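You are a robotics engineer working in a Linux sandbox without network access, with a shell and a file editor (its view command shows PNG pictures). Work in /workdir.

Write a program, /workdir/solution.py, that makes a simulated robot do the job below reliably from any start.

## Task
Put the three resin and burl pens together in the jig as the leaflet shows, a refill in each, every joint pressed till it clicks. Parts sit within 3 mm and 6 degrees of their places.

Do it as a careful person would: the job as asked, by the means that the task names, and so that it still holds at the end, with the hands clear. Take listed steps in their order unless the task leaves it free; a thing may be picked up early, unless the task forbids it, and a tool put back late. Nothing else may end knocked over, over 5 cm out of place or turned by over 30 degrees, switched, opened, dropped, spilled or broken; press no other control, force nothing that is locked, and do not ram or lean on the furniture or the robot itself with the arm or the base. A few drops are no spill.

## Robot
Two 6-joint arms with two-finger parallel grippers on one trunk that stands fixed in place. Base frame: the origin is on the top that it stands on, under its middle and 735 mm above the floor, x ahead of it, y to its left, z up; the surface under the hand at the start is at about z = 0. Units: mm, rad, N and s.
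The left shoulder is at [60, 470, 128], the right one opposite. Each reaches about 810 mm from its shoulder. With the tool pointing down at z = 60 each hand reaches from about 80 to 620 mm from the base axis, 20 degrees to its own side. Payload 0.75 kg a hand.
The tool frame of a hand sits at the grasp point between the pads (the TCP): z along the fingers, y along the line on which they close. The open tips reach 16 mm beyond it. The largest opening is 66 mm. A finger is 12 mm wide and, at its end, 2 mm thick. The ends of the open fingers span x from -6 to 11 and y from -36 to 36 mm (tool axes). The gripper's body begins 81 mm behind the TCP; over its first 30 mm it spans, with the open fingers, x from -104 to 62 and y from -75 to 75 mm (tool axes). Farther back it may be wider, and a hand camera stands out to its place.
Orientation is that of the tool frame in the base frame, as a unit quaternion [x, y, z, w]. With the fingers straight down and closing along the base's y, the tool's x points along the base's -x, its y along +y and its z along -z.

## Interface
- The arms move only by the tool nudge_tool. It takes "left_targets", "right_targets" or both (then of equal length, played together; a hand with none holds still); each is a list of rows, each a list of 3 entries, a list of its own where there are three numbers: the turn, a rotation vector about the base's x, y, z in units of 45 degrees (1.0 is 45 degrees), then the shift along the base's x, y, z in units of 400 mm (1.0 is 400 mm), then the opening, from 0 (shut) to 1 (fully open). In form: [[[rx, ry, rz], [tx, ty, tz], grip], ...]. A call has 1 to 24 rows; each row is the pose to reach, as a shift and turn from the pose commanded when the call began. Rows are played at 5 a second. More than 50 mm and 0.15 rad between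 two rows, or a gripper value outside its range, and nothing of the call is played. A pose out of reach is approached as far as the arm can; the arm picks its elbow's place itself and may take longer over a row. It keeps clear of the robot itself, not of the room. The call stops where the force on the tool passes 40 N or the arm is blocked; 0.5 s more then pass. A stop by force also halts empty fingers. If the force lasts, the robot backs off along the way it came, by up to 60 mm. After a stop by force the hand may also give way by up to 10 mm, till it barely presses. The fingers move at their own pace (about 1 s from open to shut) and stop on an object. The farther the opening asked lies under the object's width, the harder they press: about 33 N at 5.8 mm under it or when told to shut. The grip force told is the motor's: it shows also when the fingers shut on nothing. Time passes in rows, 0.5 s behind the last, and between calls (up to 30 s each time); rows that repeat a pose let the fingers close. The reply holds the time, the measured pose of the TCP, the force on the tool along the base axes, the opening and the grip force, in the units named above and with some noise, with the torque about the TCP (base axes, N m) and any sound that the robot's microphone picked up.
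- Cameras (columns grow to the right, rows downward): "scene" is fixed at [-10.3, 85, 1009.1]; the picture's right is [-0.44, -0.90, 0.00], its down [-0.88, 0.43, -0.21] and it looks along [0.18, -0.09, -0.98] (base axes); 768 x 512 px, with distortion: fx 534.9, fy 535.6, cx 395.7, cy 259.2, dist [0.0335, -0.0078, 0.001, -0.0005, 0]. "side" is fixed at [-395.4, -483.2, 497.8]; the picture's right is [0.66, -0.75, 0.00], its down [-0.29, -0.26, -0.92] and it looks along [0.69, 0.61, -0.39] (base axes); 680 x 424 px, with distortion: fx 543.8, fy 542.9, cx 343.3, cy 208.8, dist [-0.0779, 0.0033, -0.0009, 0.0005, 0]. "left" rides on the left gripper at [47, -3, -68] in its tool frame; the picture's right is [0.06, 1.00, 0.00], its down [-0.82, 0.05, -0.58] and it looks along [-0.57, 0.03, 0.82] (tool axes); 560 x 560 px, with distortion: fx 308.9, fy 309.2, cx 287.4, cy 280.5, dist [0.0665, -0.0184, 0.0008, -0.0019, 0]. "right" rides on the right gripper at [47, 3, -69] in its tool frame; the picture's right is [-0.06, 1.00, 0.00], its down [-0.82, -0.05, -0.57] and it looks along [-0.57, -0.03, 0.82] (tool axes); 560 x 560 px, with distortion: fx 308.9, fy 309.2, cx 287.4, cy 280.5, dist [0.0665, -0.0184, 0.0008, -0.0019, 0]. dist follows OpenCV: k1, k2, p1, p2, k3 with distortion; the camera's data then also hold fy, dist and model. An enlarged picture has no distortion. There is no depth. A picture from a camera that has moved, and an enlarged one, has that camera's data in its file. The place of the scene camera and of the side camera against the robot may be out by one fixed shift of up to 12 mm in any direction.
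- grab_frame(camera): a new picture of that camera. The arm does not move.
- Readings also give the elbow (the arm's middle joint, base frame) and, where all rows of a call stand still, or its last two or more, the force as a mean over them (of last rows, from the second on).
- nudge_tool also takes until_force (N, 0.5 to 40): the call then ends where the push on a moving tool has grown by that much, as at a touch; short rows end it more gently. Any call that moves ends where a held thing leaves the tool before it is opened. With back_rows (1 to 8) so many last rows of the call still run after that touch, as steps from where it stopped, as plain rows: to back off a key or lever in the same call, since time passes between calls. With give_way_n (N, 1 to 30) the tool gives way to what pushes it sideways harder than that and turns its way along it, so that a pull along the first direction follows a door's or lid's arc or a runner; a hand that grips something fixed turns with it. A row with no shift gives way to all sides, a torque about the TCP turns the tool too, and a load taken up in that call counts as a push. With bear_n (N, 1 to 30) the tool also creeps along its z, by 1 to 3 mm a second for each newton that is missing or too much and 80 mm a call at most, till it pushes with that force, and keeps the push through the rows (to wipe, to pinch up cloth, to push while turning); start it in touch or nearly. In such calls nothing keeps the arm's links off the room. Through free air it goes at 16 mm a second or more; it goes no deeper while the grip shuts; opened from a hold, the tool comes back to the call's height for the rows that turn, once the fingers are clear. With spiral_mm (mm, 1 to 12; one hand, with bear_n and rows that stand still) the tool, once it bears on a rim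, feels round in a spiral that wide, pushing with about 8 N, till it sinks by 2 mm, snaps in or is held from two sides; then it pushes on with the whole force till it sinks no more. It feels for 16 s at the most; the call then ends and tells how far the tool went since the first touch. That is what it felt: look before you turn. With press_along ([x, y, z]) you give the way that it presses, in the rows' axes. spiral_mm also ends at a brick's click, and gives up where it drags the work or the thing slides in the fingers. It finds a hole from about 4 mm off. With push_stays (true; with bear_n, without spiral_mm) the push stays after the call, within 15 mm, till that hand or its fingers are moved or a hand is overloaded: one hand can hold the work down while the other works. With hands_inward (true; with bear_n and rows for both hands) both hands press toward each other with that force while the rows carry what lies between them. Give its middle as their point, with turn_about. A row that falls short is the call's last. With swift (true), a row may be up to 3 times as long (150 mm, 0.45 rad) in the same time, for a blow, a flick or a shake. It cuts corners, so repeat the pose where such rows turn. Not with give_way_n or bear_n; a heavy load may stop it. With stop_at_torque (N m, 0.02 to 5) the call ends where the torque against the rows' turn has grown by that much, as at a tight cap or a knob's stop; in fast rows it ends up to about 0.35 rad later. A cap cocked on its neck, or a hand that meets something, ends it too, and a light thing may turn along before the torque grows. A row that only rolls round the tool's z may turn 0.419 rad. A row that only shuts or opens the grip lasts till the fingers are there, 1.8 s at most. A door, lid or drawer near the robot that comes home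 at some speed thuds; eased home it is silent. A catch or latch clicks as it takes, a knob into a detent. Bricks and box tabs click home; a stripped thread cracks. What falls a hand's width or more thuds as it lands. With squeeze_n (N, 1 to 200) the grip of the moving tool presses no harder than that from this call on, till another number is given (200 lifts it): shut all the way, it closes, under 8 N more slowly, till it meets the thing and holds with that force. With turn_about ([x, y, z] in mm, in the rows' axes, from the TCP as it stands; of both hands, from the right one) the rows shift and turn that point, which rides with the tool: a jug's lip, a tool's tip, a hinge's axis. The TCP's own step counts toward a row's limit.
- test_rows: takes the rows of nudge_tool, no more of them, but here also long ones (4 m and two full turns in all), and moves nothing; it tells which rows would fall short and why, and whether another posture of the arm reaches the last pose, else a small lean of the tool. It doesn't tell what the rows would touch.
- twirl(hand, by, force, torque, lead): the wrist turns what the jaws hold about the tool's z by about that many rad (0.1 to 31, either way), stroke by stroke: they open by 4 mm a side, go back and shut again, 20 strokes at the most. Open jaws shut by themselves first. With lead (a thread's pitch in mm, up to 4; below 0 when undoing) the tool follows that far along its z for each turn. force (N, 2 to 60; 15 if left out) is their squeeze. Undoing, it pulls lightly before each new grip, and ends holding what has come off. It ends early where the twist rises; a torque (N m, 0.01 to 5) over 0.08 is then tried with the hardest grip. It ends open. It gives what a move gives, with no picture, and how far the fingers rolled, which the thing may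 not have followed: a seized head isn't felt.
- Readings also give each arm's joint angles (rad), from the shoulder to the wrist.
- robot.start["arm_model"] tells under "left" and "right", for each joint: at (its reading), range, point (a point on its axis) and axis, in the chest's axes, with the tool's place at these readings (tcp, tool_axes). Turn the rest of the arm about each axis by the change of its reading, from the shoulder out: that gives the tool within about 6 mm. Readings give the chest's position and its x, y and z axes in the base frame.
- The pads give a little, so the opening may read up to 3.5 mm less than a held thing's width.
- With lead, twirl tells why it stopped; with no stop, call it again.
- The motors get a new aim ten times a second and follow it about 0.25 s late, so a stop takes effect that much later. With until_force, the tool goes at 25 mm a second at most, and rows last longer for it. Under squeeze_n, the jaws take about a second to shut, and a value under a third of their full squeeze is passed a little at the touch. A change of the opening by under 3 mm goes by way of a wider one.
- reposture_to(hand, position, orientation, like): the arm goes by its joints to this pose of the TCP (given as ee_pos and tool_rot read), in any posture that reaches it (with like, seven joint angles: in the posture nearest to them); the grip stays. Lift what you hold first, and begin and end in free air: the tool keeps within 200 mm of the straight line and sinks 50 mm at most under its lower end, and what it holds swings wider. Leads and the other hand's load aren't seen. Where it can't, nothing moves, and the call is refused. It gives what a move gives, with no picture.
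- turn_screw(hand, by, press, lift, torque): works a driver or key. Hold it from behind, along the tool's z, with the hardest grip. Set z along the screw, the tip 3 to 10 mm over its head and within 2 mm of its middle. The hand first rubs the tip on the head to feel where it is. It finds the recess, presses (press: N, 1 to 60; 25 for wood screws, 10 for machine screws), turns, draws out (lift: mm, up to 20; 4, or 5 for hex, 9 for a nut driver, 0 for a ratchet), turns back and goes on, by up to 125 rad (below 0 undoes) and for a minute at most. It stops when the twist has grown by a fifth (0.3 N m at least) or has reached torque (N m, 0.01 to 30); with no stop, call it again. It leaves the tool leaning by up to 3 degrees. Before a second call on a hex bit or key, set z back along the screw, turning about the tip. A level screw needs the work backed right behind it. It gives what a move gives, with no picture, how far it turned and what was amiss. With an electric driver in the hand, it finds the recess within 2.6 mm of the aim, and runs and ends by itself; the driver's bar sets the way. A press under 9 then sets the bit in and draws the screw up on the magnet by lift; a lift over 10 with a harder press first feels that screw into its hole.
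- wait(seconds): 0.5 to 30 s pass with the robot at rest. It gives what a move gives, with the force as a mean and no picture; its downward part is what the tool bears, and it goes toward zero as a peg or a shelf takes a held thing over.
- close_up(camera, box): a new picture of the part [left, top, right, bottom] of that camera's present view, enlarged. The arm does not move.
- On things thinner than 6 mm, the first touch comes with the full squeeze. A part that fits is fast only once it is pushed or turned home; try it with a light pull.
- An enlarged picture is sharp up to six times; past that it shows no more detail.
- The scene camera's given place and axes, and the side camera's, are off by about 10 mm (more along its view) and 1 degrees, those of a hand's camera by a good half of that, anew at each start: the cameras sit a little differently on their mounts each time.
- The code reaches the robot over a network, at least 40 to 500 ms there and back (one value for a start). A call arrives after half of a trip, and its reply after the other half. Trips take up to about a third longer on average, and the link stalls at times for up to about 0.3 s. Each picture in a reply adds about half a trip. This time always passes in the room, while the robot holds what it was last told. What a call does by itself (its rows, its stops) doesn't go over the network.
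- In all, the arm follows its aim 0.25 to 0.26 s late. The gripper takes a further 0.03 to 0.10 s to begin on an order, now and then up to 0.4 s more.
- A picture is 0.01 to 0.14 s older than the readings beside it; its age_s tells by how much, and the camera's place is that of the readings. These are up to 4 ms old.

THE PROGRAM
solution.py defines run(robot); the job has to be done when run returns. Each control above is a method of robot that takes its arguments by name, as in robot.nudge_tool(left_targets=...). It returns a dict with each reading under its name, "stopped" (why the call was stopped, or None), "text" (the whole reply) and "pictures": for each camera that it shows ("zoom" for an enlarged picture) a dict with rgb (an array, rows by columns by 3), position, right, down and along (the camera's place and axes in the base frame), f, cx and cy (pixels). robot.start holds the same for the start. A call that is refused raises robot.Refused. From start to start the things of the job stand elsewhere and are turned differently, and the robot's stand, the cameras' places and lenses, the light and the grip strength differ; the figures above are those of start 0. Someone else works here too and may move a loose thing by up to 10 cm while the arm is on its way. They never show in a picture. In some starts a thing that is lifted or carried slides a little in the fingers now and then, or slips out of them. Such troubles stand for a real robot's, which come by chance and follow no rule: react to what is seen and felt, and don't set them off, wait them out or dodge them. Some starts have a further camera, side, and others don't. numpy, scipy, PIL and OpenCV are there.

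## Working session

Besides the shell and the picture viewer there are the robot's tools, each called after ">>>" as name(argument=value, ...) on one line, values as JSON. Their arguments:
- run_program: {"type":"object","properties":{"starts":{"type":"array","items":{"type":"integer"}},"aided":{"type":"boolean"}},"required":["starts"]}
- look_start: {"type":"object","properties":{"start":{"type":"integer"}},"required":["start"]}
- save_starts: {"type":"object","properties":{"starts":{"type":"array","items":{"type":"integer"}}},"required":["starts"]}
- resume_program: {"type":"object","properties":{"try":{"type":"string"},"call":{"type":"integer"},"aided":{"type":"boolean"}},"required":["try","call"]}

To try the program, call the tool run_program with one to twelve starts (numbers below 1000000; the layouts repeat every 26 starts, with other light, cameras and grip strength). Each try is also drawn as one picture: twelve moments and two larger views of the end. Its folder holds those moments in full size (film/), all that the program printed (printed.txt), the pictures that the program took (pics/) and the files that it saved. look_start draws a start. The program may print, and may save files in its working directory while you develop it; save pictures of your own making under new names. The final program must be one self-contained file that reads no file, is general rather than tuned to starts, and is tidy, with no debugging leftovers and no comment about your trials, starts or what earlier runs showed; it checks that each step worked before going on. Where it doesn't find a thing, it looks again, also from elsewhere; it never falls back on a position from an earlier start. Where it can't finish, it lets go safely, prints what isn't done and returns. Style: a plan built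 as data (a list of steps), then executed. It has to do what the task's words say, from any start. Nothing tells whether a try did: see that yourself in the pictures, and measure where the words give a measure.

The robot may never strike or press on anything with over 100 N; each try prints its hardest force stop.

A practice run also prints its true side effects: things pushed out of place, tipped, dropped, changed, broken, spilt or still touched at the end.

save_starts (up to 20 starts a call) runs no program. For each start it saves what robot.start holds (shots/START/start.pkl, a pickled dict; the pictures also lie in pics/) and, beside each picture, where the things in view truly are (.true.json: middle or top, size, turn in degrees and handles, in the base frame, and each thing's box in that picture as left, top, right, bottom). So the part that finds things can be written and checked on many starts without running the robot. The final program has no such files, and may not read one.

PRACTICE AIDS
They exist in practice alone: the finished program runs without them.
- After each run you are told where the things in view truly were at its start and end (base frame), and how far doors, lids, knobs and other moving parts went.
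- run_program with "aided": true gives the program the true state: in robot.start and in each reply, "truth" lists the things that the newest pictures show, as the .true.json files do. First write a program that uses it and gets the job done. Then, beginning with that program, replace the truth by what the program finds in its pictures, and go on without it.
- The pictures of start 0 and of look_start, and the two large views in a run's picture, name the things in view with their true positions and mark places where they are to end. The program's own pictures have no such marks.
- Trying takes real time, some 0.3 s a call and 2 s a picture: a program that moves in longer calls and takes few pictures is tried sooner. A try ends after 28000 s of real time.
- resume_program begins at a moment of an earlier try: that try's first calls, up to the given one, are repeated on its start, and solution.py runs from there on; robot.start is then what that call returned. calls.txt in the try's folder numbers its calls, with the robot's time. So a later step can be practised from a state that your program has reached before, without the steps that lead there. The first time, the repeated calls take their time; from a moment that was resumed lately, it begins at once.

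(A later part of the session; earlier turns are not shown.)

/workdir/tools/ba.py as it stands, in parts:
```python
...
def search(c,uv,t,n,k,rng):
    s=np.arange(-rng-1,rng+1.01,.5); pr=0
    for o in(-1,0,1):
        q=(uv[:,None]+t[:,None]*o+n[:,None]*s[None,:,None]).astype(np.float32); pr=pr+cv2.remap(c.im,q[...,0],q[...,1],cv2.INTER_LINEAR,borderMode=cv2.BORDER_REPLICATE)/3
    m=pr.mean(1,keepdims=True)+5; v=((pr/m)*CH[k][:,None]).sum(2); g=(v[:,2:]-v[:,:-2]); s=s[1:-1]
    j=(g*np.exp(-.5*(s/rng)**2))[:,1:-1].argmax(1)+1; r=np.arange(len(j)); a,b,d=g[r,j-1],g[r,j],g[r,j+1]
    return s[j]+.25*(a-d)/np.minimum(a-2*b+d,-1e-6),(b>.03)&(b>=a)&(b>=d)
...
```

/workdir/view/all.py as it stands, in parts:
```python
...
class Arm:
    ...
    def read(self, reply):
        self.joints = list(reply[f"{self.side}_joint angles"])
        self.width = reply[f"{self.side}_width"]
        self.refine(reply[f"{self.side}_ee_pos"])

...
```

View /workdir/view/m.png

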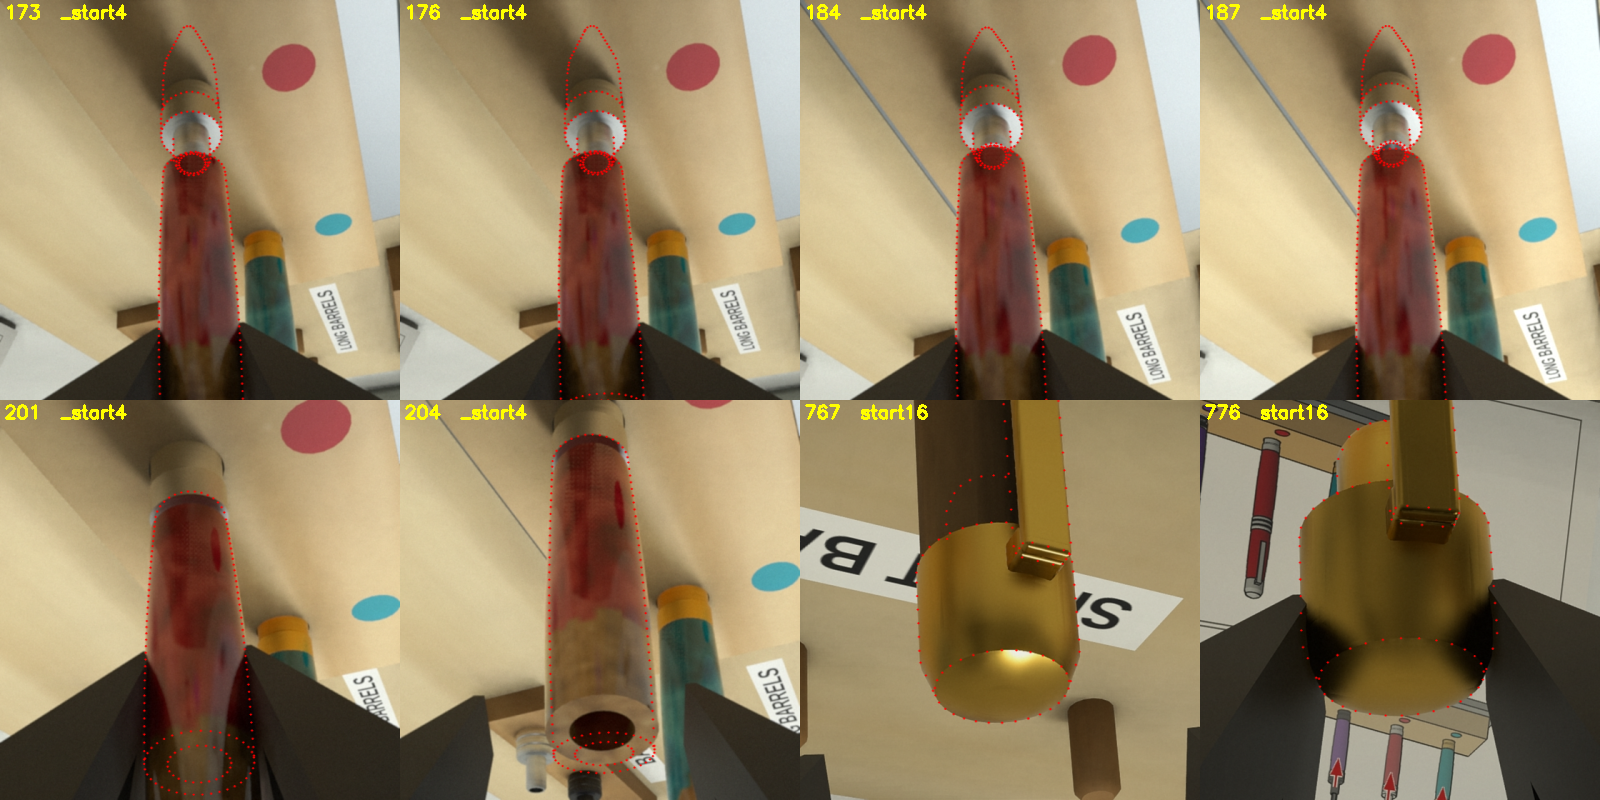

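```bash
cd /workdir && cat > tools/stats.py <<'EOF'
import sys,glob,re,numpy as np
for d in sorted(glob.glob(f'/workdir/runs/{sys.argv[1]}_start*'),key=lambda d:int(d.split('start')[1])):
    L=open(d+'/out.txt').read().splitlines(); out=[]; cur=None
    for l in L:
        m=re.match(r'== checkpoint (\d+) (.*) (fit|check) cpu',l)
        if m: cur=dict(name=m[2]+('?' if m[3]=='check' else ''),call=m[1],ev=[],takes=0,aims=0,force=0); out.append(cur); continue
        if cur is None: continue
        if l.startswith('   take'): cur['takes']+=1
        if l.startswith('   aim'): cur['aims']+=1
        if 'pop' in l and 'heard' in l: cur['ev'].append('pop')
        if l.startswith('   bear'): cur['force']=max(cur['force'],int(l.split()[1]))
        if l.startswith('TROUBLE'): cur['ev'].append('T:'+' '.join(l.split()[-4:]))
        if 'tight route' in l: cur['ev'].append('tight%.0f'%float(l.split()[-1]))
        if '! call' in l and 'heard' not in l: cur['ev'].append('!'+l[15:60]) if not any(e[0]=='!' for e in cur['ev']) else 0
        if 'heard' in l and 'snap' not in l and 'pop' not in l: cur['ev'].append(l[-30:])
        m=re.search(r'fit (\d+) held .* change \[(.*?)\] \[(.*?)\]',l)
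        if m:
            a=np.array(m[2].split(),float); b=np.array(m[3].split(),float)
            if np.abs(a).max()>3 or np.abs(b).max()>3: cur['ev'].append(f'slid@{m[1]}{a.round().astype(int).tolist()}{b.round().astype(int).tolist()}'.replace(' ',''))
    print('##',d.split('/')[-1],L[-1][:60])
    for c in out:
        if c['ev'] or c['takes']>1 or c['aims']>8 or c['force']>22: print('  ',c['call'],c['name'],'takes',c['takes'],'aims',c['aims'],'F',c['force'],*c['ev'])
EOF
python3 tools/stats.py 044 | cut -c1-170; grep -h "take .*clip cap" runs/044*/out.txt | sed 's/np.float64//' | awk '{print $2,$5,$7,$8}' | sort | uniq -c
```

```text
## 044_start2 All three pens are done.
   688 silver clip cap takes 1 aims 10 F 9 slid@714[0,0,4][0,0,0]
   756 black clip cap takes 1 aims 5 F 11 slid@770[0,0,-4][0,0,0]
## 044_start3 All three pens are done.
   202 purple long barrel takes 2 aims 3 F 14
   525 teal refill takes 1 aims 2 F 0 tight-2
   561 red refill takes 1 aims 2 F 0 tight-1
   591 purple refill takes 1 aims 3 F 0 T:slid in the fingers
   623 purple refill takes 0 aims 3 F 0 T:slid in the fingers
   661 teal short barrel takes 2 aims 0 F 0 tight-12 T:for the right arm
   795 teal short barrel takes 0 aims 9 F 16 tight-1
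## 044_start4 Not done: the red pen, from its long barrel on (there is no 
   152 red long barrel takes 1 aims 5 F 29 slid@176[-1,-5,0][4,0,-3] slid@201[0,-16,0][13,0,4] T:not where it was
   207 red long barrel takes 1 aims 0 F 0 T:not where it was
   249 red long barrel takes 0 aims 0 F 0 T:way to take it
   291 red long barrel takes 0 aims 0 F 0 T:way to take it
   294 red long barrel takes 0 aims 0 F 0 T:way to take it
## 044_start5 All three pens are done.
   381 teal refill takes 1 aims 5 F 0 pop
   527 teal short barrel takes 1 aims 9 F 14
   609 red short barrel takes 1 aims 10 F 14
   756 gold clip cap takes 4 aims 5 F 16 pop slid@804[0,-1,4][0,0,2] pop pop pop
   875 silver clip cap takes 2 aims 5 F 11 pop
## 044_start6 All three pens are done.
   127 teal long barrel takes 2 aims 5 F 14
## 044_start7 All three pens are done.
   158 red long barrel takes 2 aims 0 F 0 tight-12 T:for the left arm
## 044_start8 All three pens are done.
   338 teal refill takes 1 aims 3 F 0 T:slid in the fingers
   393 red refill takes 1 aims 3 F 0 T:slid in the fingers
   701 black clip cap takes 1 aims 4 F 8 slid@716[0,4,0][-1,0,-2]
## 044_start10 All three pens are done.
   122 teal long barrel takes 2 aims 2 F 16 tight-3
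## 044_start12 All three pens are done.
   164 red long barrel takes 1 aims 4 F 16 tight-0
   666 gold clip cap takes 2 aims 4 F 11 pop
   727 silver clip cap takes 3 aims 4 F 14 slid@743[0,0,-4][0,0,0] pop pop
   818 black clip cap takes 4 aims 4 F 11 slid@866[0,0,6][0,0,0] pop pop pop pop T:it has not clicked
## 044_start13 All three pens are done.
   124 teal long barrel takes 1 aims 9 F 16
   419 teal refill takes 1 aims 2 F 0 pop
   781 silver clip cap takes 2 aims 4 F 11
## 044_start16 Not done: the teal pen, from its clip cap on (it sits badly 
   160 red long barrel takes 3 aims 2 F 14 slid@285[0,-3,0][2,0,-1]
   517 red refill takes 1 aims 2 F 0 tight-1
   669 purple short barrel takes 4 aims 5 F 14 pop pop
   759 gold clip cap takes 1 aims 0 F 0 slid@776[0,-2,12][0,0,-3] T:badly in the fingers
   778 gold clip cap takes 0 aims 0 F 0 T:badly in the fingers
   783 gold clip cap takes 0 aims 0 F 0 T:badly in the fingers
   788 gold clip cap takes 0 aims 0 F 0 T:badly in the fingers
   793 gold clip cap takes 0 aims 0 F 0 T:badly in the fingers
## 044_start18 Not done: the purple pen, from its refill on (it slid in the
   417 purple refill takes 1 aims 3 F 0 T:slid in the fingers
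   446 purple refill takes 0 aims 2 F 0 T:slid in the fingers
   461 purple refill takes 0 aims 2 F 0 T:slid in the fingers
   479 purple refill takes 0 aims 2 F 0 T:slid in the fingers
   495 purple refill takes 0 aims 3 F 0 T:slid in the fingers
      1 black right 0, -26)
      9 black right 0, 0)
      1 black right 0, 26)
      1 black right 12, -13)
      1 black right 24, 13)
      1 gold left 0, -26)
      2 gold left 0, 0)
      1 gold left 0, 26)
      2 gold right 0, 0)
      1 gold right 12, 0)
      1 gold right 12, 26)
      5 gold right 36, 26)
      1 gold right 48, 26)
      3 silver left 0, 0)
      1 silver left 0, 13)
      4 silver right 0, 0)
      5 silver right 24, 26)
```

```bash
cd /workdir && wc -l src/*.py && cat src/l_work.py src/m_run.py
```

```text
   121 src/a_geometry.py
   238 src/b_picture.py
   138 src/c_board.py
   140 src/d_kinematics.py
    30 src/e_fingers.py
   144 src/f_shapes.py
   274 src/g_arm.py
   131 src/h_sight.py
   104 src/i_space.py
   335 src/j_bench.py
   166 src/k_plan.py
    53 src/k_seek.py
   349 src/l_work.py
    51 src/m_run.py
  2274 total
# ------------------------------------------------------------------------------------ the work

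PRESSES = (3, 6, 9, 12, 14, 16, 18, 20, 23, 26, 29)   # N
# Where a mouth is felt for: along the camera's view, in which it judges worst, and across it.
PROBES = ((0, 0), (0, 0), (0.7, 0), (-0.7, 0), (0, 0), (0, 0.7), (0, -0.7), (1.5, 0), (-1.5, 0), (0, 0))


class Handler:
    """Takes a part up and puts it down."""

    def __init__(self, bench, kind, pen):
        self.bench, self.kind, self.pen, self.part = bench, kind, pen, bench.part(kind, pen)

    @property
    def arm(self):
        return self.bench.active

    def points(self, high=999.0):
        """Points on the held part, up to a height."""
        return carry(self.arm.tool @ self.bench.hold, self.kind.shape.surface(high=high))

    def fetch(self):
        """Get the part into a hand, in a hold that suits its seat."""
        planner = Planner(self.bench, self.part, self.pen)
        grip = planner.direct(self.part)
        if grip is None:
            grip, rest = planner.relay()
            self.take(grip)
            self.lift()
            self.put_down(rest)
            grip = Planner(self.bench, self.part, self.pen).direct(self.part)
        self.take(grip)
        self.lift()

    def take(self, grip):
        """Look at the part, reach round it and shut the fingers."""
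        def tool():
            return tool_for(part.pose, grip.hold, grip.roll)

        if grip is None:
            raise Trouble("there is no way to take it")
        bench, arm, part = self.bench, grip.arm, self.part
        note("take", str(part), arm.side, getattr(grip, "what", None), "roll", grip.roll, "cost", round(grip.cost, 2))  # DEV
        part.tried += (tool(),)
        arm.grip(grip.opening)
        bench.view(part.middle, 190, heading_of(tool()), [arm], sight=BEFORE, tilt=10)
        bench.confirm(part, arm, 2)
        bench.travel(arm, advanced(tool(), -HOVER))
        bench.confirm(part, arm, 1.2)
        arm.line(advanced(tool(), -3), 3)
        arm.line(tool(), 1)
        if not arm.settle(tool(), aside=0.9) and np.linalg.norm((arm.tool - tool())[:3, 3]) > 3:
            raise Trouble("the hand does not get there")
        hold = inverse(arm.tool) @ rolled(part.pose, grip.roll)
        pinch = carry(inverse(hold), PINCH)[2]
        arm.grip(0)
        note("width", arm.width, "hold error", step_between(grip.hold, hold)[3:])  # DEV
        if not -4.5 < arm.width - 2 * self.kind.shape.radius_at(pinch) < 2 or arm.width < 2:
            raise Trouble("the grip missed")
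        bench.held, bench.holder = part, arm
        bench.hold = shifted(hold, (0, -carry(hold, UP * pinch)[1], 0))

    def lift(self):
        part, way = self.part, self.part.pose[:3, 2] if self.part.racked else UP
        self.arm.line(shifted(self.arm.tool, way * rise(part)), 2.5, free=False)
        part.racked = False

    def let_go(self):
        """Open the fingers round the held part, which stays where it is, and draw the hand back."""
        bench, arm = self.bench, self.arm
        if bench.held:
            self.part.pose = arm.tool @ bench.hold
        arm.grip(2 * self.kind.shape.radius + RELEASE)
        bench.held = bench.holder = None
        arm.line(advanced(arm.tool, -HOVER), 3)
        arm.command = None

    def recover(self):
        """See what the hand still holds, and get it clear of the work."""
        bench, arm = self.bench, self.arm
        if bench.held:
            arm.grip(0)
            if arm.width < 2:
                self.part.pose, self.part.racked = arm.tool @ bench.hold, False
                self.part.lose()
                bench.held = bench.holder = None
        if bench.held and not self.part.fitted:
            arm.line(shifted(arm.tool, UP * 35), 3, free=False)
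        elif arm not in bench.parked:
            self.let_go()

    def put_down(self, rest):
        bench, arm = self.bench, self.arm
        bench.view(rest.frame[:3, 3], 190, heading_of(tool_for(rest.frame, bench.hold, rest.roll)), [arm], sight=ASIDE)
        bench.measure_hold(arm.close_up(self.points()), 2.5)
        tool = tool_for(rest.frame, bench.hold, rest.roll)
        bench.travel(arm, shifted(tool, UP * 20))
        arm.line(shifted(tool, UP * 3), 2)
        arm.inch(arm.lift_step(tool[2, 3] - 1.5 - arm.tool[2, 3]))
        self.let_go()
        self.part.pose = rest.frame


class Fitter(Handler):
    """Puts a part into its seat."""

    def __init__(self, bench, kind, pen):
        super().__init__(bench, kind, pen)
        below = [part for part in bench.pen(pen) if part is not self.part and part.kind is not REFILL]
        self.base = below[-1] if below else None
        self.joints = sum(part.kind.tight > 0 for part in (*below, self.part))
        self.roll = 0

    @property
    def upright(self):
        return self.bench.upright(self.kind, self.pen)

    @property
    def seat(self):
        """Where the part belongs in its pen, as that leans now."""
        frame = advanced(self.base.pose, self.kind.seat - self.base.kind.seat) if self.base else self.upright
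        return frame_along(frame[:3, 3], frame[:3, 2], self.bench.jig[:3, 0])

    @property
    def end(self):
        """The part's lower end, in the tool's frame."""
        return self.bench.hold[:3, 3]

    def tool(self, seat, height):
        return tool_for(advanced(seat, height), self.bench.hold, self.roll)

    def offset(self, seat):
        """Where the part's lower end is, as seen from a seat."""
        return carry(inverse(seat), carry(self.arm.tool, self.end))

    def clicked(self):
        return self.bench.clicks_in(self.pen) >= self.joints

    def fit(self):
        """Do what is still to be done for the part, from wherever it is."""
        if self.part.pose is None:
            Finder(self.bench, self.part, self.pen).find()
        if not self.part.fitted:
            if not self.bench.held:
                self.fetch()
                note("checkpoint", self.bench, str(self.part) + " held")  # DEV
            self.insert()
        if self.kind is REFILL:
            self.let_sink()
        else:
            self.secure()

    def insert(self):
        self.approach()
        for mouth in sorted({self.kind.entry, self.kind.tight} - {0}, reverse=True):
            for probe in PROBES:
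                self.aim(mouth, probe)
                if self.press() if mouth == self.kind.tight else self.enter():
                    break
                self.raise_to(mouth + 5)
            else:
                raise Trouble("it does not go in")
        self.part.fitted = True

    def raise_to(self, height):
        for _ in range(3):
            if self.offset(self.seat)[2] < height - 2:
                self.arm.inch(self.arm.lift_step(height + 1 - self.offset(self.seat)[2]))

    def choose_roll(self):
        obstacles = self.bench.obstacles(but=self.bench.pen(self.pen))
        cost, self.roll = best_roll(self.arm, self.part, self.seat, self.bench.hold, obstacles)
        note("put", "roll", self.roll, "cost", round(cost, 2))  # DEV
        return cost < math.inf

    def approach(self):
        """Look at the jig, the pen and the held part, and go over the seat."""
        bench, arm = self.bench, self.arm
        self.choose_roll()
        _, picture = bench.view(carry(self.seat, UP * self.kind.entry), 230 if self.kind is REFILL else 190,
                                heading_of(self.tool(self.seat, 0)), [arm], sight=ASIDE, tilt=12)
        if not bench.measure_hold(arm.close_up(self.points()), 2.5):
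            raise Trouble("it sits badly in the fingers")
        bench.screen(picture, bench.jig[:3, 3])
        if not bench.find_jig(picture) and not self.base:
            raise Trouble("the jig is not where it was")
        if self.base and not bench.measure(self.base, arm.close_up(self.base.surface()), 1.5):
            raise Trouble("its pen is not as it was")
        if not self.choose_roll():
            raise Trouble("it sits badly in the fingers")
        self.part.tried += (self.tool(self.seat, 0),)
        tilt = 180 - lean(bench.hold)
        bench.travel(arm, self.tool(self.seat, self.kind.entry + np.interp(tilt, (10, 45), (24, 12))))

    def look(self, wander, floor=-99.0):
        """Measure the held part and the pen under it in one picture.  Tells whether the pen showed."""
        bench = self.bench
        mouth = self.base.surface() if self.base else carry(self.seat, UP * self.kind.entry) + 12 * np.eye(3)
        picture = self.arm.close_up(np.vstack([self.points(99 if self.kind is REFILL else 45), mouth]))
        if not bench.measure_hold(picture, 0.6 * wander, floor):
            raise Trouble("it slid in the fingers")
        return not self.base or bench.measure(self.base, picture, wander)

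    def aim(self, mouth, probe):
        """Bring the part's lower end to where the shoulder's swing will take it into a mouth of the pen."""
        def tool(height):
            swing = arm.slopes(arm.q, self.end)[:, 1]
            # Round the refill, the short barrel can bring a toppled pen back upright.
            righting = kind is SHORT and mouth == kind.tight and tries < 2 and lean(self.seat) > 1.2
            return shifted(self.tool(self.upright if righting else self.seat, mouth),
                           aside + height * swing / swing[2])

        arm, kind = self.arm, self.kind
        aside = turn(UP * math.radians(heading_of(arm.tool))) @ (probe[0] - 0.7 * (kind is REFILL), probe[1], 0)
        if kind is CAP and mouth == kind.entry:
            aside = aside - 1.5 * self.seat[:3, 0]   # so that the clip passes the barrel's top
        leeway = 0.6 if mouth == kind.tight or kind is REFILL else 1.2
        for tries in range(5):
            if not self.look(0.5 if tries else 1.0) and tries:
                raise Trouble("its pen is not as it was")
            height = self.offset(self.seat)[2] - mouth
            miss = np.linalg.norm(carry(arm.tool, self.end) - carry(tool(height), self.end))
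            askew = lean(inverse(self.upright) @ arm.tool @ self.bench.hold) > 1.3 + 0.4 * tries
            note("aim", round(miss, 1), round(height, 1), "askew" * askew)  # DEV
            if miss < leeway + 0.12 * tries and 1 < height < 6.5 and not askew:
                break
            if height > 11 or askew:
                upright = self.tool(self.upright, mouth)
                arm.line(shifted(upright, carry(tool(8), self.end) - carry(upright, self.end)), 2)
            arm.settle(tool(4), self.end, 1.0 if height > 11 else leeway, 2.2)

    def sink(self, mouth, depth):
        """Lower the part into a mouth in steps too short to push hard.  Returns how deep it got."""
        def deep():
            return mouth - self.offset(self.seat)[2]

        stalls = 0
        while deep() < depth and stalls < (3 if deep() > 2 else 2 if deep() < -1 else 1):
            before = max(deep(), 0)
            self.arm.inch(self.arm.lift_step(deep() - min(before + 7, depth + 4) - 2 * stalls))
            note("dip", self.offset(self.seat) - UP * mouth)  # DEV
            stalls = stalls + 1 if deep() < before + 1.5 else 0
        return deep()

    def enter(self):
        """Lower the part where it goes without force.  Tells whether it went in."""
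        arm, kind = self.arm, self.kind
        depth = 20 if kind is REFILL else 6
        if self.sink(kind.entry, depth) < 0.7 * depth:
            return False
        if kind is REFILL:
            self.look(1.0, floor=depth + 10)
            axis = arm.tool @ self.bench.hold
            return np.linalg.norm(carry(inverse(axis) @ self.seat, UP * kind.entry)[:2]) < 3.5
        if kind is NIB:
            arm.line(self.tool(self.upright, 2), 2, free=False)
            arm.settle(self.tool(self.upright, 2), self.end, 1.0, 1.8)
            arm.inch(arm.lift_step(-1 - self.offset(self.seat)[2]))
        return True

    def press(self):
        """Push the part along the pen with more and more force.  Tells whether it went in."""
        arm, kind, extra = self.arm, self.kind, np.zeros(6)
        aimed, above = arm.tool, self.offset(self.seat)[2]

        def bear(force):
            height = self.offset(self.seat)[2]
            if height > kind.tight - 3:
                goal, axis = shifted(aimed, self.seat[:3, 2] * (height - above)), self.seat[:3, 2]
            else:
                goal, axis = self.tool(self.upright, height), UP
            miss = arm.bear(goal, self.end, -force * axis, extra)
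            note("bear", force, self.offset(self.upright), np.degrees((arm.tool @ self.bench.hold)[:2, 2]), miss * 1e3, arm.width)  # DEV
            extra[:] = extra + 0.3 * miss if force > 5 else 0

        if self.sink(kind.tight, 0.1) < -2.5:
            return False
        for force in PRESSES:
            height = self.offset(self.seat)[2]
            if height < -7 or (force > 9 and height > kind.tight - 2):
                break
            bear(force)
            if self.clicked():
                for eased in (force + 2, force, 3, 0):
                    bear(eased)
                if self.clicked():
                    return True
        extra[:] = 0
        bear(0)
        return self.clicked() or self.offset(self.seat)[2] < kind.tight - 3

    def retake(self):
        """Take hold of the part where it is in its pen."""
        grip = Planner(self.bench, self.part, self.pen).direct(self.part)
        self.take(grip)
        self.roll = grip.roll

    def let_sink(self):
        """Let the refill slide down the pen, and see that it gets to the bottom."""
        bench, part = self.bench, self.part
        if not bench.held and carry(inverse(self.seat), part.pose[:3, 3])[2] > 3:
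            self.retake()
            self.arm.inch(self.arm.lift_step(5))
        if bench.held:
            self.let_go()
        if not Finder(bench, part, self.pen).in_pen(heading_of(self.arm.tool), [self.arm]):
            part.lose()
            raise Trouble("it is not in its pen")
        note("refill at", carry(inverse(self.seat), part.pose[:3, 3]))  # DEV
        if carry(inverse(self.seat), part.pose[:3, 3])[2] > 3:
            raise Trouble("it has not sunk")

    def stands_well(self):
        """Whether the part stands straight enough: a cap for good, another one for the next step."""
        top = UP * self.kind.shape.length
        off = carry(inverse(self.upright), carry(self.part.pose, top)) - top
        twist = math.degrees(step_between(self.upright, self.part.pose)[2]) * (self.kind is CAP)
        note("stands", off, round(twist, 1))  # DEV
        return np.linalg.norm(off[:2]) < (1.5 if self.kind is CAP else 4) and off[2] < 3 and abs(twist) < 4.5

    def secure(self):
        """Let go with the joint fast and the pen upright; take hold again as long as either is amiss."""
        bench, part = self.bench, self.part
        for attempt in range(4):
            if not bench.held:
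                self.retake()
                if self.kind.tight and not self.clicked():
                    self.press()
            bench.measure_hold(self.arm.close_up(self.points()), 1.0, self.kind.sunk)
            self.arm.settle(self.tool(self.upright, self.offset(self.upright)[2]),
                            aside=0.7 if self.kind is CAP else 1.2, upward=2.5)
            self.let_go()
            part.pose = self.upright
            bench.confirm(part, self.arm, 1.5)
            if self.clicked() and (self.stands_well() or attempt == 3):
                return
        raise Trouble("it has not clicked")

    def check(self):
        """Look at the finished pen from afar, and set it straight if it leans."""
        bench = self.bench
        _, picture = bench.view(self.part.middle, 170, 0, bench.arms, sight=BEFORE, tilt=12)
        bench.screen(picture, bench.jig[:3, 3])
        bench.find_jig(picture)
        bench.confirm(self.part, self.arm, 1.5)
        if not (self.stands_well() and self.clicked()):
            self.secure()


# ------------------------------------------------------------------------------------ the plan

# The leaflet's steps, each for all three pens, and then a last look at each pen.
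PLAN = ([(Fitter.fit, kind, pen) for kind in (NIB, LONG, BAND, REFILL, SHORT, CAP) for pen in PENS]
        + [(Fitter.check, CAP, pen) for pen in PENS])
ATTEMPTS = 5


def attempted(bench, action):
    """Do something; returns the trouble that it ran into, or None."""
    try:
        action()
    except (Trouble, bench.robot.Refused) as trouble:
        return trouble
    return None


def perform(bench, action, kind, pen):
    """Carry out a step of the plan, with fresh attempts after troubles.  Returns the last trouble."""
    for _ in range(ATTEMPTS):
        fitter = Fitter(bench, kind, pen)
        note("checkpoint", bench, str(fitter.part) + " " + action.__name__)  # DEV
        trouble = attempted(bench, lambda: (action if fitter.part.fitted else Fitter.fit)(fitter))
        if trouble is None:
            break
        print("TROUBLE", fitter.part, trouble)  # DEV
        note("checkpoint", bench, "trouble")  # DEV
        attempted(bench, fitter.recover)
    return trouble


def work(bench):
    undone = {}
    for action, kind, pen in PLAN:
        if "STATE" in globals() and action is Fitter.fit and bench.part(kind, pen).fitted and bench.held is not bench.part(kind, pen): continue  # DEV
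        if pen not in undone:
            trouble = perform(bench, action, kind, pen)
            if trouble:
                undone[pen] = f"Not done: the {pen} pen, from its {kind.name} on ({trouble})."
                return print(undone[pen])  # DEV
    for arm in bench.arms:
        attempted(bench, lambda: bench.park(arm))
    print("\n".join(undone.values()) or "All three pens are done.")


def run(robot):
    if "STATE" in globals():  # DEV
        return work(upgrade(thaw(STATE, robot, {})))  # DEV
    bench = Bench(robot)
    bench.survey()
    work(bench)
```

```bash
cd /workdir && cat src/j_bench.py src/k_seek.py
```

```text
# ------------------------------------------------------------------------------------ the bench

PENS = {"teal": "gold", "red": "silver", "purple": "black"}   # resin and metal, as in the leaflet
NO_LOAD = np.zeros((0, 3))
# Lines of sight in the tool's axes: between open fingers, before their tips, and past a load.
BETWEEN, BEFORE, ASIDE = (-0.5, 0.0, 1.0), (-0.24, 0.0, 1.0), (-0.16, 0.3, 1.0)


class Bench:
    """What is known of the things on the bench, and the looking that keeps it true."""

    def __init__(self, robot):
        self.robot = robot
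        self.arms = [Arm(robot, side) for side in ("left", "right")]
        self.parked = []
        self.jig = pose()
        self.leaflet = None
        self.stations = {}      # the y of each pen's hole in the jig
        self.parts = [Part(kind, colour) for kind in (LONG, SHORT) for colour in PENS]
        self.clicks = dict.fromkeys(PENS, 0)
        self.active = self.arms[0]
        self.held = None        # the part in a hand
        self.holder = None      # that hand's arm
        self.hold = None        # the part's pose in the tool's frame

    def placed(self, but=()):
        return [part for part in self.parts
                if part.pose is not None and part is not self.held and part not in but]

    def part(self, kind, pen):
        colour = pen if kind.resin or kind is REFILL else PENS[pen]
        return next(part for part in self.parts if part.kind is kind and part.colour == colour)

    def upright(self, kind, pen):
        """Where a part belongs, with its pen standing straight."""
        return self.jig @ pose((HOLE_X, self.stations[pen], kind.seat))

    def pen(self, pen):
        """The parts that are in a pen so far, from the lowest on."""
        return [part for part in (self.part(kind, pen) for kind in (NIB, LONG, BAND, REFILL, SHORT, CAP))
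                if part.fitted]

    def clicks_in(self, pen):
        """How many of a pen's joints are fast, counting for it what was heard since the last call."""
        for arm in self.arms:
            self.clicks[pen] += arm.clicks
            arm.clicks = 0
        return self.clicks[pen]

    def pen_at(self, point):
        """The parts of the pen that stands at a point."""
        return [part for part in self.placed() if part.fitted and np.linalg.norm((part.middle - point)[:2]) < 25]

    # Moving about

    def obstacles(self, but=()):
        blocks = [block((-900, -1500, -50), (900, 1500, 0))]
        blocks += [block(low, high) for low, high, _ in (BOARD, *RACKS)]
        blocks += [block(low, high, self.jig) for low, high, _ in JIG]
        blocks += [column(pose((x, y, 0)), radius, top) for x, y, radius, top in PEGS + POSTS]
        for part in self.placed(but):
            blocks.append(column(part.pose, part.kind.shape.radius, part.kind.shape.length))
            if part.kind.shape.clip:
                blocks.append(block(*part.kind.shape.clip[:2], part.pose))
        for side in (1, -1):
            edge = max([CLUTTER_FROM] + [side * part.middle[1] + 25 for part in self.placed()])
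            blocks.append(block((-130, side * (edge + 200) - 200, 0), (400, side * (edge + 200) + 200, CLUTTER_TOP)))
        if self.leaflet is None:
            blocks.append(block((0, -400, -150), (305, 400, 0), leaflet_pose(160, 0, 0)))
        else:
            blocks.append(block((0, -210, -150), (305, 210, 0), self.leaflet))
        stand = self.arms[0].calibration.origin()
        blocks += [column(stand, 56, 90), column(stand, 24, 700)]
        for arm in self.arms:
            foot = arm.calibration.origin() @ pose((*arm.linkage.shoulder[:2], 0))
            blocks += [column(foot, 105, 22), column(foot, 68, 150)]
        return Obstacles(blocks)

    def load(self, arm):
        if arm is not self.holder:
            return NO_LOAD
        shape = self.held.kind.shape
        return carry(self.hold, np.vstack([shape.surface()[::3], *(shape.clip or ())[:2]]))

    def travel(self, arm, tool):
        """Take an arm to a pose, with the other one out of the way."""
        for other in self.arms:
            if other is not arm:
                self.park(other)
        goal = arm.angles(tool)
        if goal is None:
            raise Trouble(f"out of the {arm.side} arm's reach")
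        self.active, self.parked = arm, [other for other in self.parked if other is not arm]
        arm.follow(route(arm, goal, self.obstacles(), self.load(arm)))

    def park(self, arm):
        if arm not in self.parked:
            goal = PARKED * (1 if arm.side == "left" else -1, 1, 1, 1, 1, 1)
            arm.follow(route(arm, goal, self.obstacles(), self.load(arm)))
            self.parked.append(arm)

    def vantage(self, point, distance, heading, arms, sight=BETWEEN, tilt=0):
        """An arm and a pose from which its camera sees a point, about along a heading."""
        obstacles, options = self.obstacles(), []
        for arm in arms:
            for swing in (0, 15, -15, 30, -30, 50, -50, 75, -75):
                for more in (0, 12, -12, 24, -24, 36):
                    for side in (1, -1):
                        tool = hand_pose((0, 0, 0), heading + swing, tilt + more)
                        seen = arm.calibration.mount()[:3, 3] + distance * unit(np.multiply(sight, (1, side, 1)))
                        tool = shifted(tool, point - carry(tool, seen))
                        q = arm.angles(tool)
                        if q is not None and arm.linkage.slack(q) > 0.1:
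                            options.append((abs(swing) + 1.5 * abs(more) + 10 * (arm in self.parked), arm, tool, q))
        for _, arm, tool, q in sorted(options, key=lambda option: option[0]):
            if obstacles.gaps(arm, q, arm.opening, self.load(arm)).min() > 15:
                return arm, tool
        raise Trouble("no place to look from")

    def view(self, point, distance, heading, arms, **options):
        """Go and look at a point.  Returns the arm and its picture."""
        arm, tool = self.vantage(np.asarray(point, float), distance, heading, arms, **options)
        self.travel(arm, tool)
        return arm, arm.look()

    # Looking

    def screen(self, picture, point, but=()):
        """Hide in the picture the known parts that are nearer to its camera than a point."""
        eye = picture.pose[:3, 3]
        surfaces = [part.surface() for part in self.placed(but)]
        if self.held and self.held not in but:
            surfaces.append(carry(self.holder.tool @ self.hold, self.held.kind.shape.surface()))
        for surface in surfaces:
            ahead = surface[carry(inverse(picture.pose), surface)[:, 2] > 12]
            if len(ahead) > 3 and np.linalg.norm(surface.mean(0) - eye) < np.linalg.norm(point - eye):
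                picture.hide(picture.project(ahead), picture.focal[0] / 300)

    def find_bench(self):
        """Tell the arms roughly where the board is: by a fixed camera, else by their own."""
        def pictures():
            yield from (Picture(self.robot.start["pictures"][name]) for name in ("scene", "side")
                        if name in self.robot.start["pictures"])
            for arm in self.arms:
                arm.line(shifted(arm.tool, (-130, 0, 90)), 20)
            yield Picture(self.robot.grab_frame(camera="scene")["pictures"]["scene"])
            yield from (arm.picture() for arm in self.arms)

        for picture in pictures():
            board = find_board(picture)
            if board is not None:
                for arm in self.arms:
                    arm.calibration.base = inverse(board)
                return
        raise Trouble("the board is not in sight")

    def find_jig(self, picture, wander=2.0):
        """Measure the jig again, if the picture shows it; the pens go with it."""
        yaws = np.arange(-3, 3.1) * 5 if wander > 10 else [0]
        match = locate(picture, jig_outline, self.jig, spread((0.15, 0.15, wander / 2), (wander, wander, 0.5)),
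                       [rolled(self.jig, yaw) for yaw in yaws], worth=50)
        note("fit", picture, "jig", match.pose, match, np.degrees(match.pose[1, 0]).round(1))  # DEV
        if match.share < 0.45 or match.found < (60 if wander > 10 else 25):
            return False
        change = level(match.pose) @ inverse(self.jig)
        self.jig = level(match.pose)
        for part in self.parts:
            if part.fitted:
                part.pose = change @ part.pose
        return True

    def measure(self, part, picture, wander):
        """Measure a resting part again.  Tells whether it is still about where it was."""
        def trust(wander):
            twist = 4 if kind is CAP else 0.1
            if part.fitted and kind is REFILL:
                return spread((0.2, 0.2, twist), (0.4, 0.4, 2 * wander))
            if part.fitted:
                return spread((1.2 * wander, 1.2 * wander, twist), (0.8, 0.8, 0.4 * wander),
                              (0, 0, HOLE_FLOOR - kind.seat))
            if part.racked and kind is REFILL:
                return spread((wander, wander, twist), (0.4, 0.4, 0.3), (0, 0, kind.rack[3] / 2))
            if part.racked:
                return spread((1.5, 1.5, twist), (wander, wander, 0.5))
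            return rest_trust(kind, part.lying, wander)

        def likely(frame):
            return kind is not REFILL or is_blue(picture, frame)

        kind, pen = part.kind, self.pen_at(part.middle) if part.fitted else []
        floor = kind.sunk if part.fitted else kind.rack[3] if part.racked else -99.0
        self.screen(picture, part.middle, [part, *pen])
        match = relocate(picture, lambda eye: kind.shape.outline(eye, floor), part.pose, trust, wander, likely=likely)
        note("fit", picture, str(part), match.pose, match, "moved", carry(match.pose, (0, 0, kind.shape.length)) - carry(part.pose, (0, 0, kind.shape.length)))  # DEV
        if match.share < 0.4 or match.found < 15 or not likely(match.pose):
            return False
        part.pose = match.pose
        for other in pen if kind is not REFILL else ():
            other.pose = advanced(match.pose, other.pose[2, 3] - match.pose[2, 3])
        return True

    def confirm(self, part, arm, wander):
        """Look closely at a part that is to be taken; it counts as missing if it is not there."""
        before = part.middle
        picture = arm.close_up(part.surface())
        there = self.measure(part, picture, wander)
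        if there and part.kind.resin and np.linalg.norm(part.middle - before) > 6:
            there = resin_overlap(picture, resin_mask(picture, part.colour), part.kind, part.pose) > 0.3
        if not there:
            part.lose()
            raise Trouble("it is not where it was")

    def measure_hold(self, picture, slip, floor=-99.0):
        """Measure how the held part sits in the fingers, if it may have slid by so many millimetres."""
        def trust(slip):
            return spread((0.7, 2.5 * slip, 3 * slip if kind is CAP else 0.1), (0.6 * slip, 0.4, slip),
                          carry(inverse(self.hold), PINCH), axes)

        kind, tool = self.held.kind, self.holder.tool
        axes = frame_along((0, 0, 0), UP, np.cross(self.hold[1, :3], UP))[:3, :3]
        self.screen(picture, carry(tool, PINCH), [self.held, *self.pen_at(carry(tool, PINCH))])
        swung = [tool @ pose(PINCH, turn((0, angle, 0))) @ pose(UP * slid - PINCH) @ self.hold
                 for angle in np.radians(np.arange(-24, 25, 3)) for slid in (-4, 0, 4)]
        match = relocate(picture, lambda eye: kind.shape.outline(eye, floor), tool @ self.hold, trust, slip, swung)
        change = step_between(self.hold, inverse(tool) @ match.pose)  # DEV
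        note("fit", picture, "held " + str(self.held), match.pose, match, "change", np.degrees(change[:3]), change[3:])  # DEV
        if match.share < 0.4 or match.found < 15:
            return False
        self.hold = inverse(tool) @ match.pose
        return True

    def survey(self):
        """Find the jig, the leaflet and every part, and tell their colours."""
        self.find_bench()
        slots = {(kind, y): pose((kind.rack[0], kind.rack[1] * y, kind.rack[2]))
                 for kind in (NIB, BAND, CAP, REFILL) for y in RACK_Y}
        racked = {slot: Part(slot[0], "", frame, racked=True) for slot, frame in slots.items()}
        self.parts += racked.values()
        colours = {key: [] for key in (*slots, *STATION_Y)}
        leaflets = []

        def study(picture):
            leaflets.append(find_leaflet(picture))
            best = max(leaflets, key=lambda match: match.found * match.share)
            if best.share > 0.5 and best.found > 70:
                self.leaflet = best.pose
            jig_shows = self.find_jig(picture, 2.0 if any(colours[y] for y in STATION_Y) else 15.0)
            ring = 3 * turn(UP * math.pi / 4)[:, 0] * [(1, 1, 0), (1, -1, 0), (-1, 1, 0), (-1, -1, 0)]
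            for key, found in colours.items():
                if key in slots:
                    found.append(colour_of(picture, carry(slots[key], key[0].shape.surface(
                        key[0].pinches[0] - 3, key[0].pinches[0] + 1) * (0.6, 0.6, 1))))
                elif jig_shows:
                    found.append(colour_of(picture, carry(self.jig, ring + (DOT_X, key, JIG_TOP))))
                found[:] = [colour for colour in found if colour is not None]
            return self.leaflet is not None and all(colours.values())

        self.sweep([part for part in self.parts if part.pose is None], (0, -400, 0), study)
        if not all(colours.values()):
            raise Trouble("the jig or a rack is not in sight")
        colour = {key: np.median(found, axis=0) for key, found in colours.items()}
        note("colours", {(key if key in STATION_Y else (key[0].name, key[1])): c.round() for key, c in colour.items()})  # DEV
        self.stations = dict(zip(PENS, max(permutations(STATION_Y), key=lambda order: sum(
            min(0.1, tint(colour[y], resin)) for y, resin in zip(order, PENS)))))
        for kind in (NIB, BAND, CAP):
            gold = min(RACK_Y, key=lambda y: chroma(colour[kind, y])[1] - np.log(colour[kind, y].mean()) / 4)
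            black, silver = sorted(set(RACK_Y) - {gold}, key=lambda y: colour[kind, y].mean())
            for y, metal in ((gold, "gold"), (silver, "silver"), (black, "black")):
                racked[kind, y].colour = metal
        for y, resin in zip(RACK_Y, PENS):
            racked[REFILL, y].colour = resin

    def sweep(self, missing, near, study=lambda picture: True):
        """Look over the work area, beginning near a point, until the missing parts are found."""
        doubt = {part: 0.0 for part in missing}
        rounds = [([(-10, y, 18) for y in (-330, -110, 110, 330)], 0),
                  ([(x, y, 18) for x in (-130, 90) for y in (-300, -100, 100, 300)], None),
                  ([(x, y, 18) for x in (-100, 100) for y in (-380, -200, 0, 200, 380)], 0)]
        for points, heading in rounds:
            for point in sorted(points, key=lambda point: np.linalg.norm(np.subtract(point, near))):
                try:
                    arm, picture = self.view(point, 330 if heading == 0 else 260,
                                             -70 * np.sign(point[1]) if heading is None else heading, self.arms)
                except Trouble as trouble:
                    note("no view", point, trouble)  # DEV
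                    continue
                if arm.calibrated:
                    studied = study(picture)
                    self.spot(arm, picture, doubt)
                    if studied and min(doubt.values(), default=1) > (0.72 if points is rounds[0][0] else 0.55):
                        return
        for part, score in doubt.items():
            if score < 0.45:
                part.pose = None

    def spot(self, arm, picture, scores):
        """Look closely at whatever in the picture may be one of the parts that are sought."""
        for colour in {part.colour for part in scores}:
            sought = [part for part in scores if part.colour == colour]
            known = [part for part in self.placed() if scores.get(part, 1) > 0.72]
            for pixel in self.candidates(picture, sought[0], known):
                if all(scores[part] > 0.72 for part in sought):
                    break
                point = picture.on_level(pixel, 30)[0]
                zoom = arm.close_up(point + 48 * np.vstack([np.eye(3), -np.eye(3)]))
                self.screen(zoom, point, [part for part in self.parts if part not in known])
                kinds = (LONG, SHORT) if sought[0].kind.resin else {part.kind for part in sought}
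                score, frame, kind = max(((*recognise(zoom, zoom.project(point), kind, colour), kind)
                                          for kind in kinds), key=lambda scored: scored[0])
                note("spot", colour, kind.name, round(score, 2), point, frame if frame is None else (Part(kind, colour, frame).middle, round(lean(frame))))  # DEV
                if frame is not None: zoom.entry["fits"].append((f"{colour} {kind.name}", frame)); zoom.entry["score"] = score  # DEV
                for part in sought:
                    if part.kind is kind and score > max(scores[part], 0.35):
                        scores[part], part.pose = score, frame

    def candidates(self, picture, part, known):
        """Pixels where something has a part's colour and is none of the known things."""
        mask = resin_mask(picture, part.colour)
        for other in known:
            if other.colour == part.colour and other.kind.resin:
                mask &= 1 - picture.patch(picture.project(other.surface()), 3)
        for y in STATION_Y:
            dot = np.array([(DOT_X + dx, y + dy, JIG_TOP) for dx in (-6, 6) for dy in (-6, 6)])
            mask &= 1 - picture.patch(picture.project(carry(self.jig, dot)), 2)
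        pixels = []
        for pixel in blobs(mask, 25):
            point = picture.on_level(pixel, 30)[0]
            printed = self.leaflet is not None and (carry(inverse(self.leaflet), point) * (1, 1, 1))[2] < 4 \
                and abs(carry(inverse(self.leaflet), point)[1]) < 205
            if (np.all((point[:2] > WORK_AREA[0]) & (point[:2] < WORK_AREA[1])) and not printed
                    and np.linalg.norm(point - picture.pose[:3, 3]) < 520):
                pixels.append(pixel)
        return pixels[:4]


# ------------------------------------------------------------------------------------ seeking

class Finder:
    """Looks for a part that has gone missing."""

    def __init__(self, bench, part, pen):
        self.bench, self.part, self.kind, self.pen = bench, part, part.kind, pen

    def find(self):
        bench, part = self.bench, self.part
        if part.last is not None:
            beside_pen = np.linalg.norm((part.last - bench.upright(self.kind, self.pen))[:2, 3]) < 25
            if self.in_pen(0, bench.arms) if beside_pen else self.where_it_was():
                return
        part.racked = False
        if self.kind.resin:
            bench.sweep([part], (0, 0, 0) if part.last is None else part.last[:3, 3])
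        if part.pose is None:
            raise Trouble("it is nowhere in sight")

    def where_it_was(self):
        """Look at its last place once more, from the side."""
        bench, part = self.bench, self.part
        if part.last[2, 3] > (self.kind.rack[2] if part.racked else BOARD_TOP + self.kind.shape.radius) + 5:
            return False
        part.pose = part.last
        arm, _ = bench.view(part.middle, 190, 45 - 90 * (part.middle[1] > 0), bench.arms, sight=BEFORE, tilt=24)
        try:
            bench.confirm(part, arm, 3)
        except Trouble:
            return False
        return True

    def in_pen(self, heading, arms):
        """Look whether it is in its pen, at whatever height."""
        bench, part, kind = self.bench, self.part, self.kind
        below = [other for other in bench.pen(self.pen) if other is not part and other.kind is not REFILL]
        part.pose, part.fitted, part.racked = bench.upright(kind, self.pen), True, False
        span = [carry(part.pose, UP * height) for height in (kind.entry - 40, kind.shape.length + kind.entry / 2)]
        arm, _ = bench.view(np.mean(span, axis=0), 190, heading, arms, sight=BEFORE, tilt=36)
        picture = arm.close_up(np.vstack([point + 12 * np.vstack([np.eye(3), -np.eye(3)]) for point in span]))
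        if below:
            bench.measure(below[-1], picture, 1.5)
        seat = advanced(below[-1].pose, kind.seat - below[-1].kind.seat) if below else part.pose
        seat = frame_along(seat[:3, 3], seat[:3, 2], bench.jig[:3, 0])
        for height in range(0, 70, 5) if kind is REFILL else range(0, int(kind.tight) + 1, 4):
            part.pose = advanced(seat, height)
            if (kind is not REFILL or is_blue(picture, part.pose)) and bench.measure(part, picture, 1.5):
                return True
        part.pose, part.fitted = None, False
        return False
```

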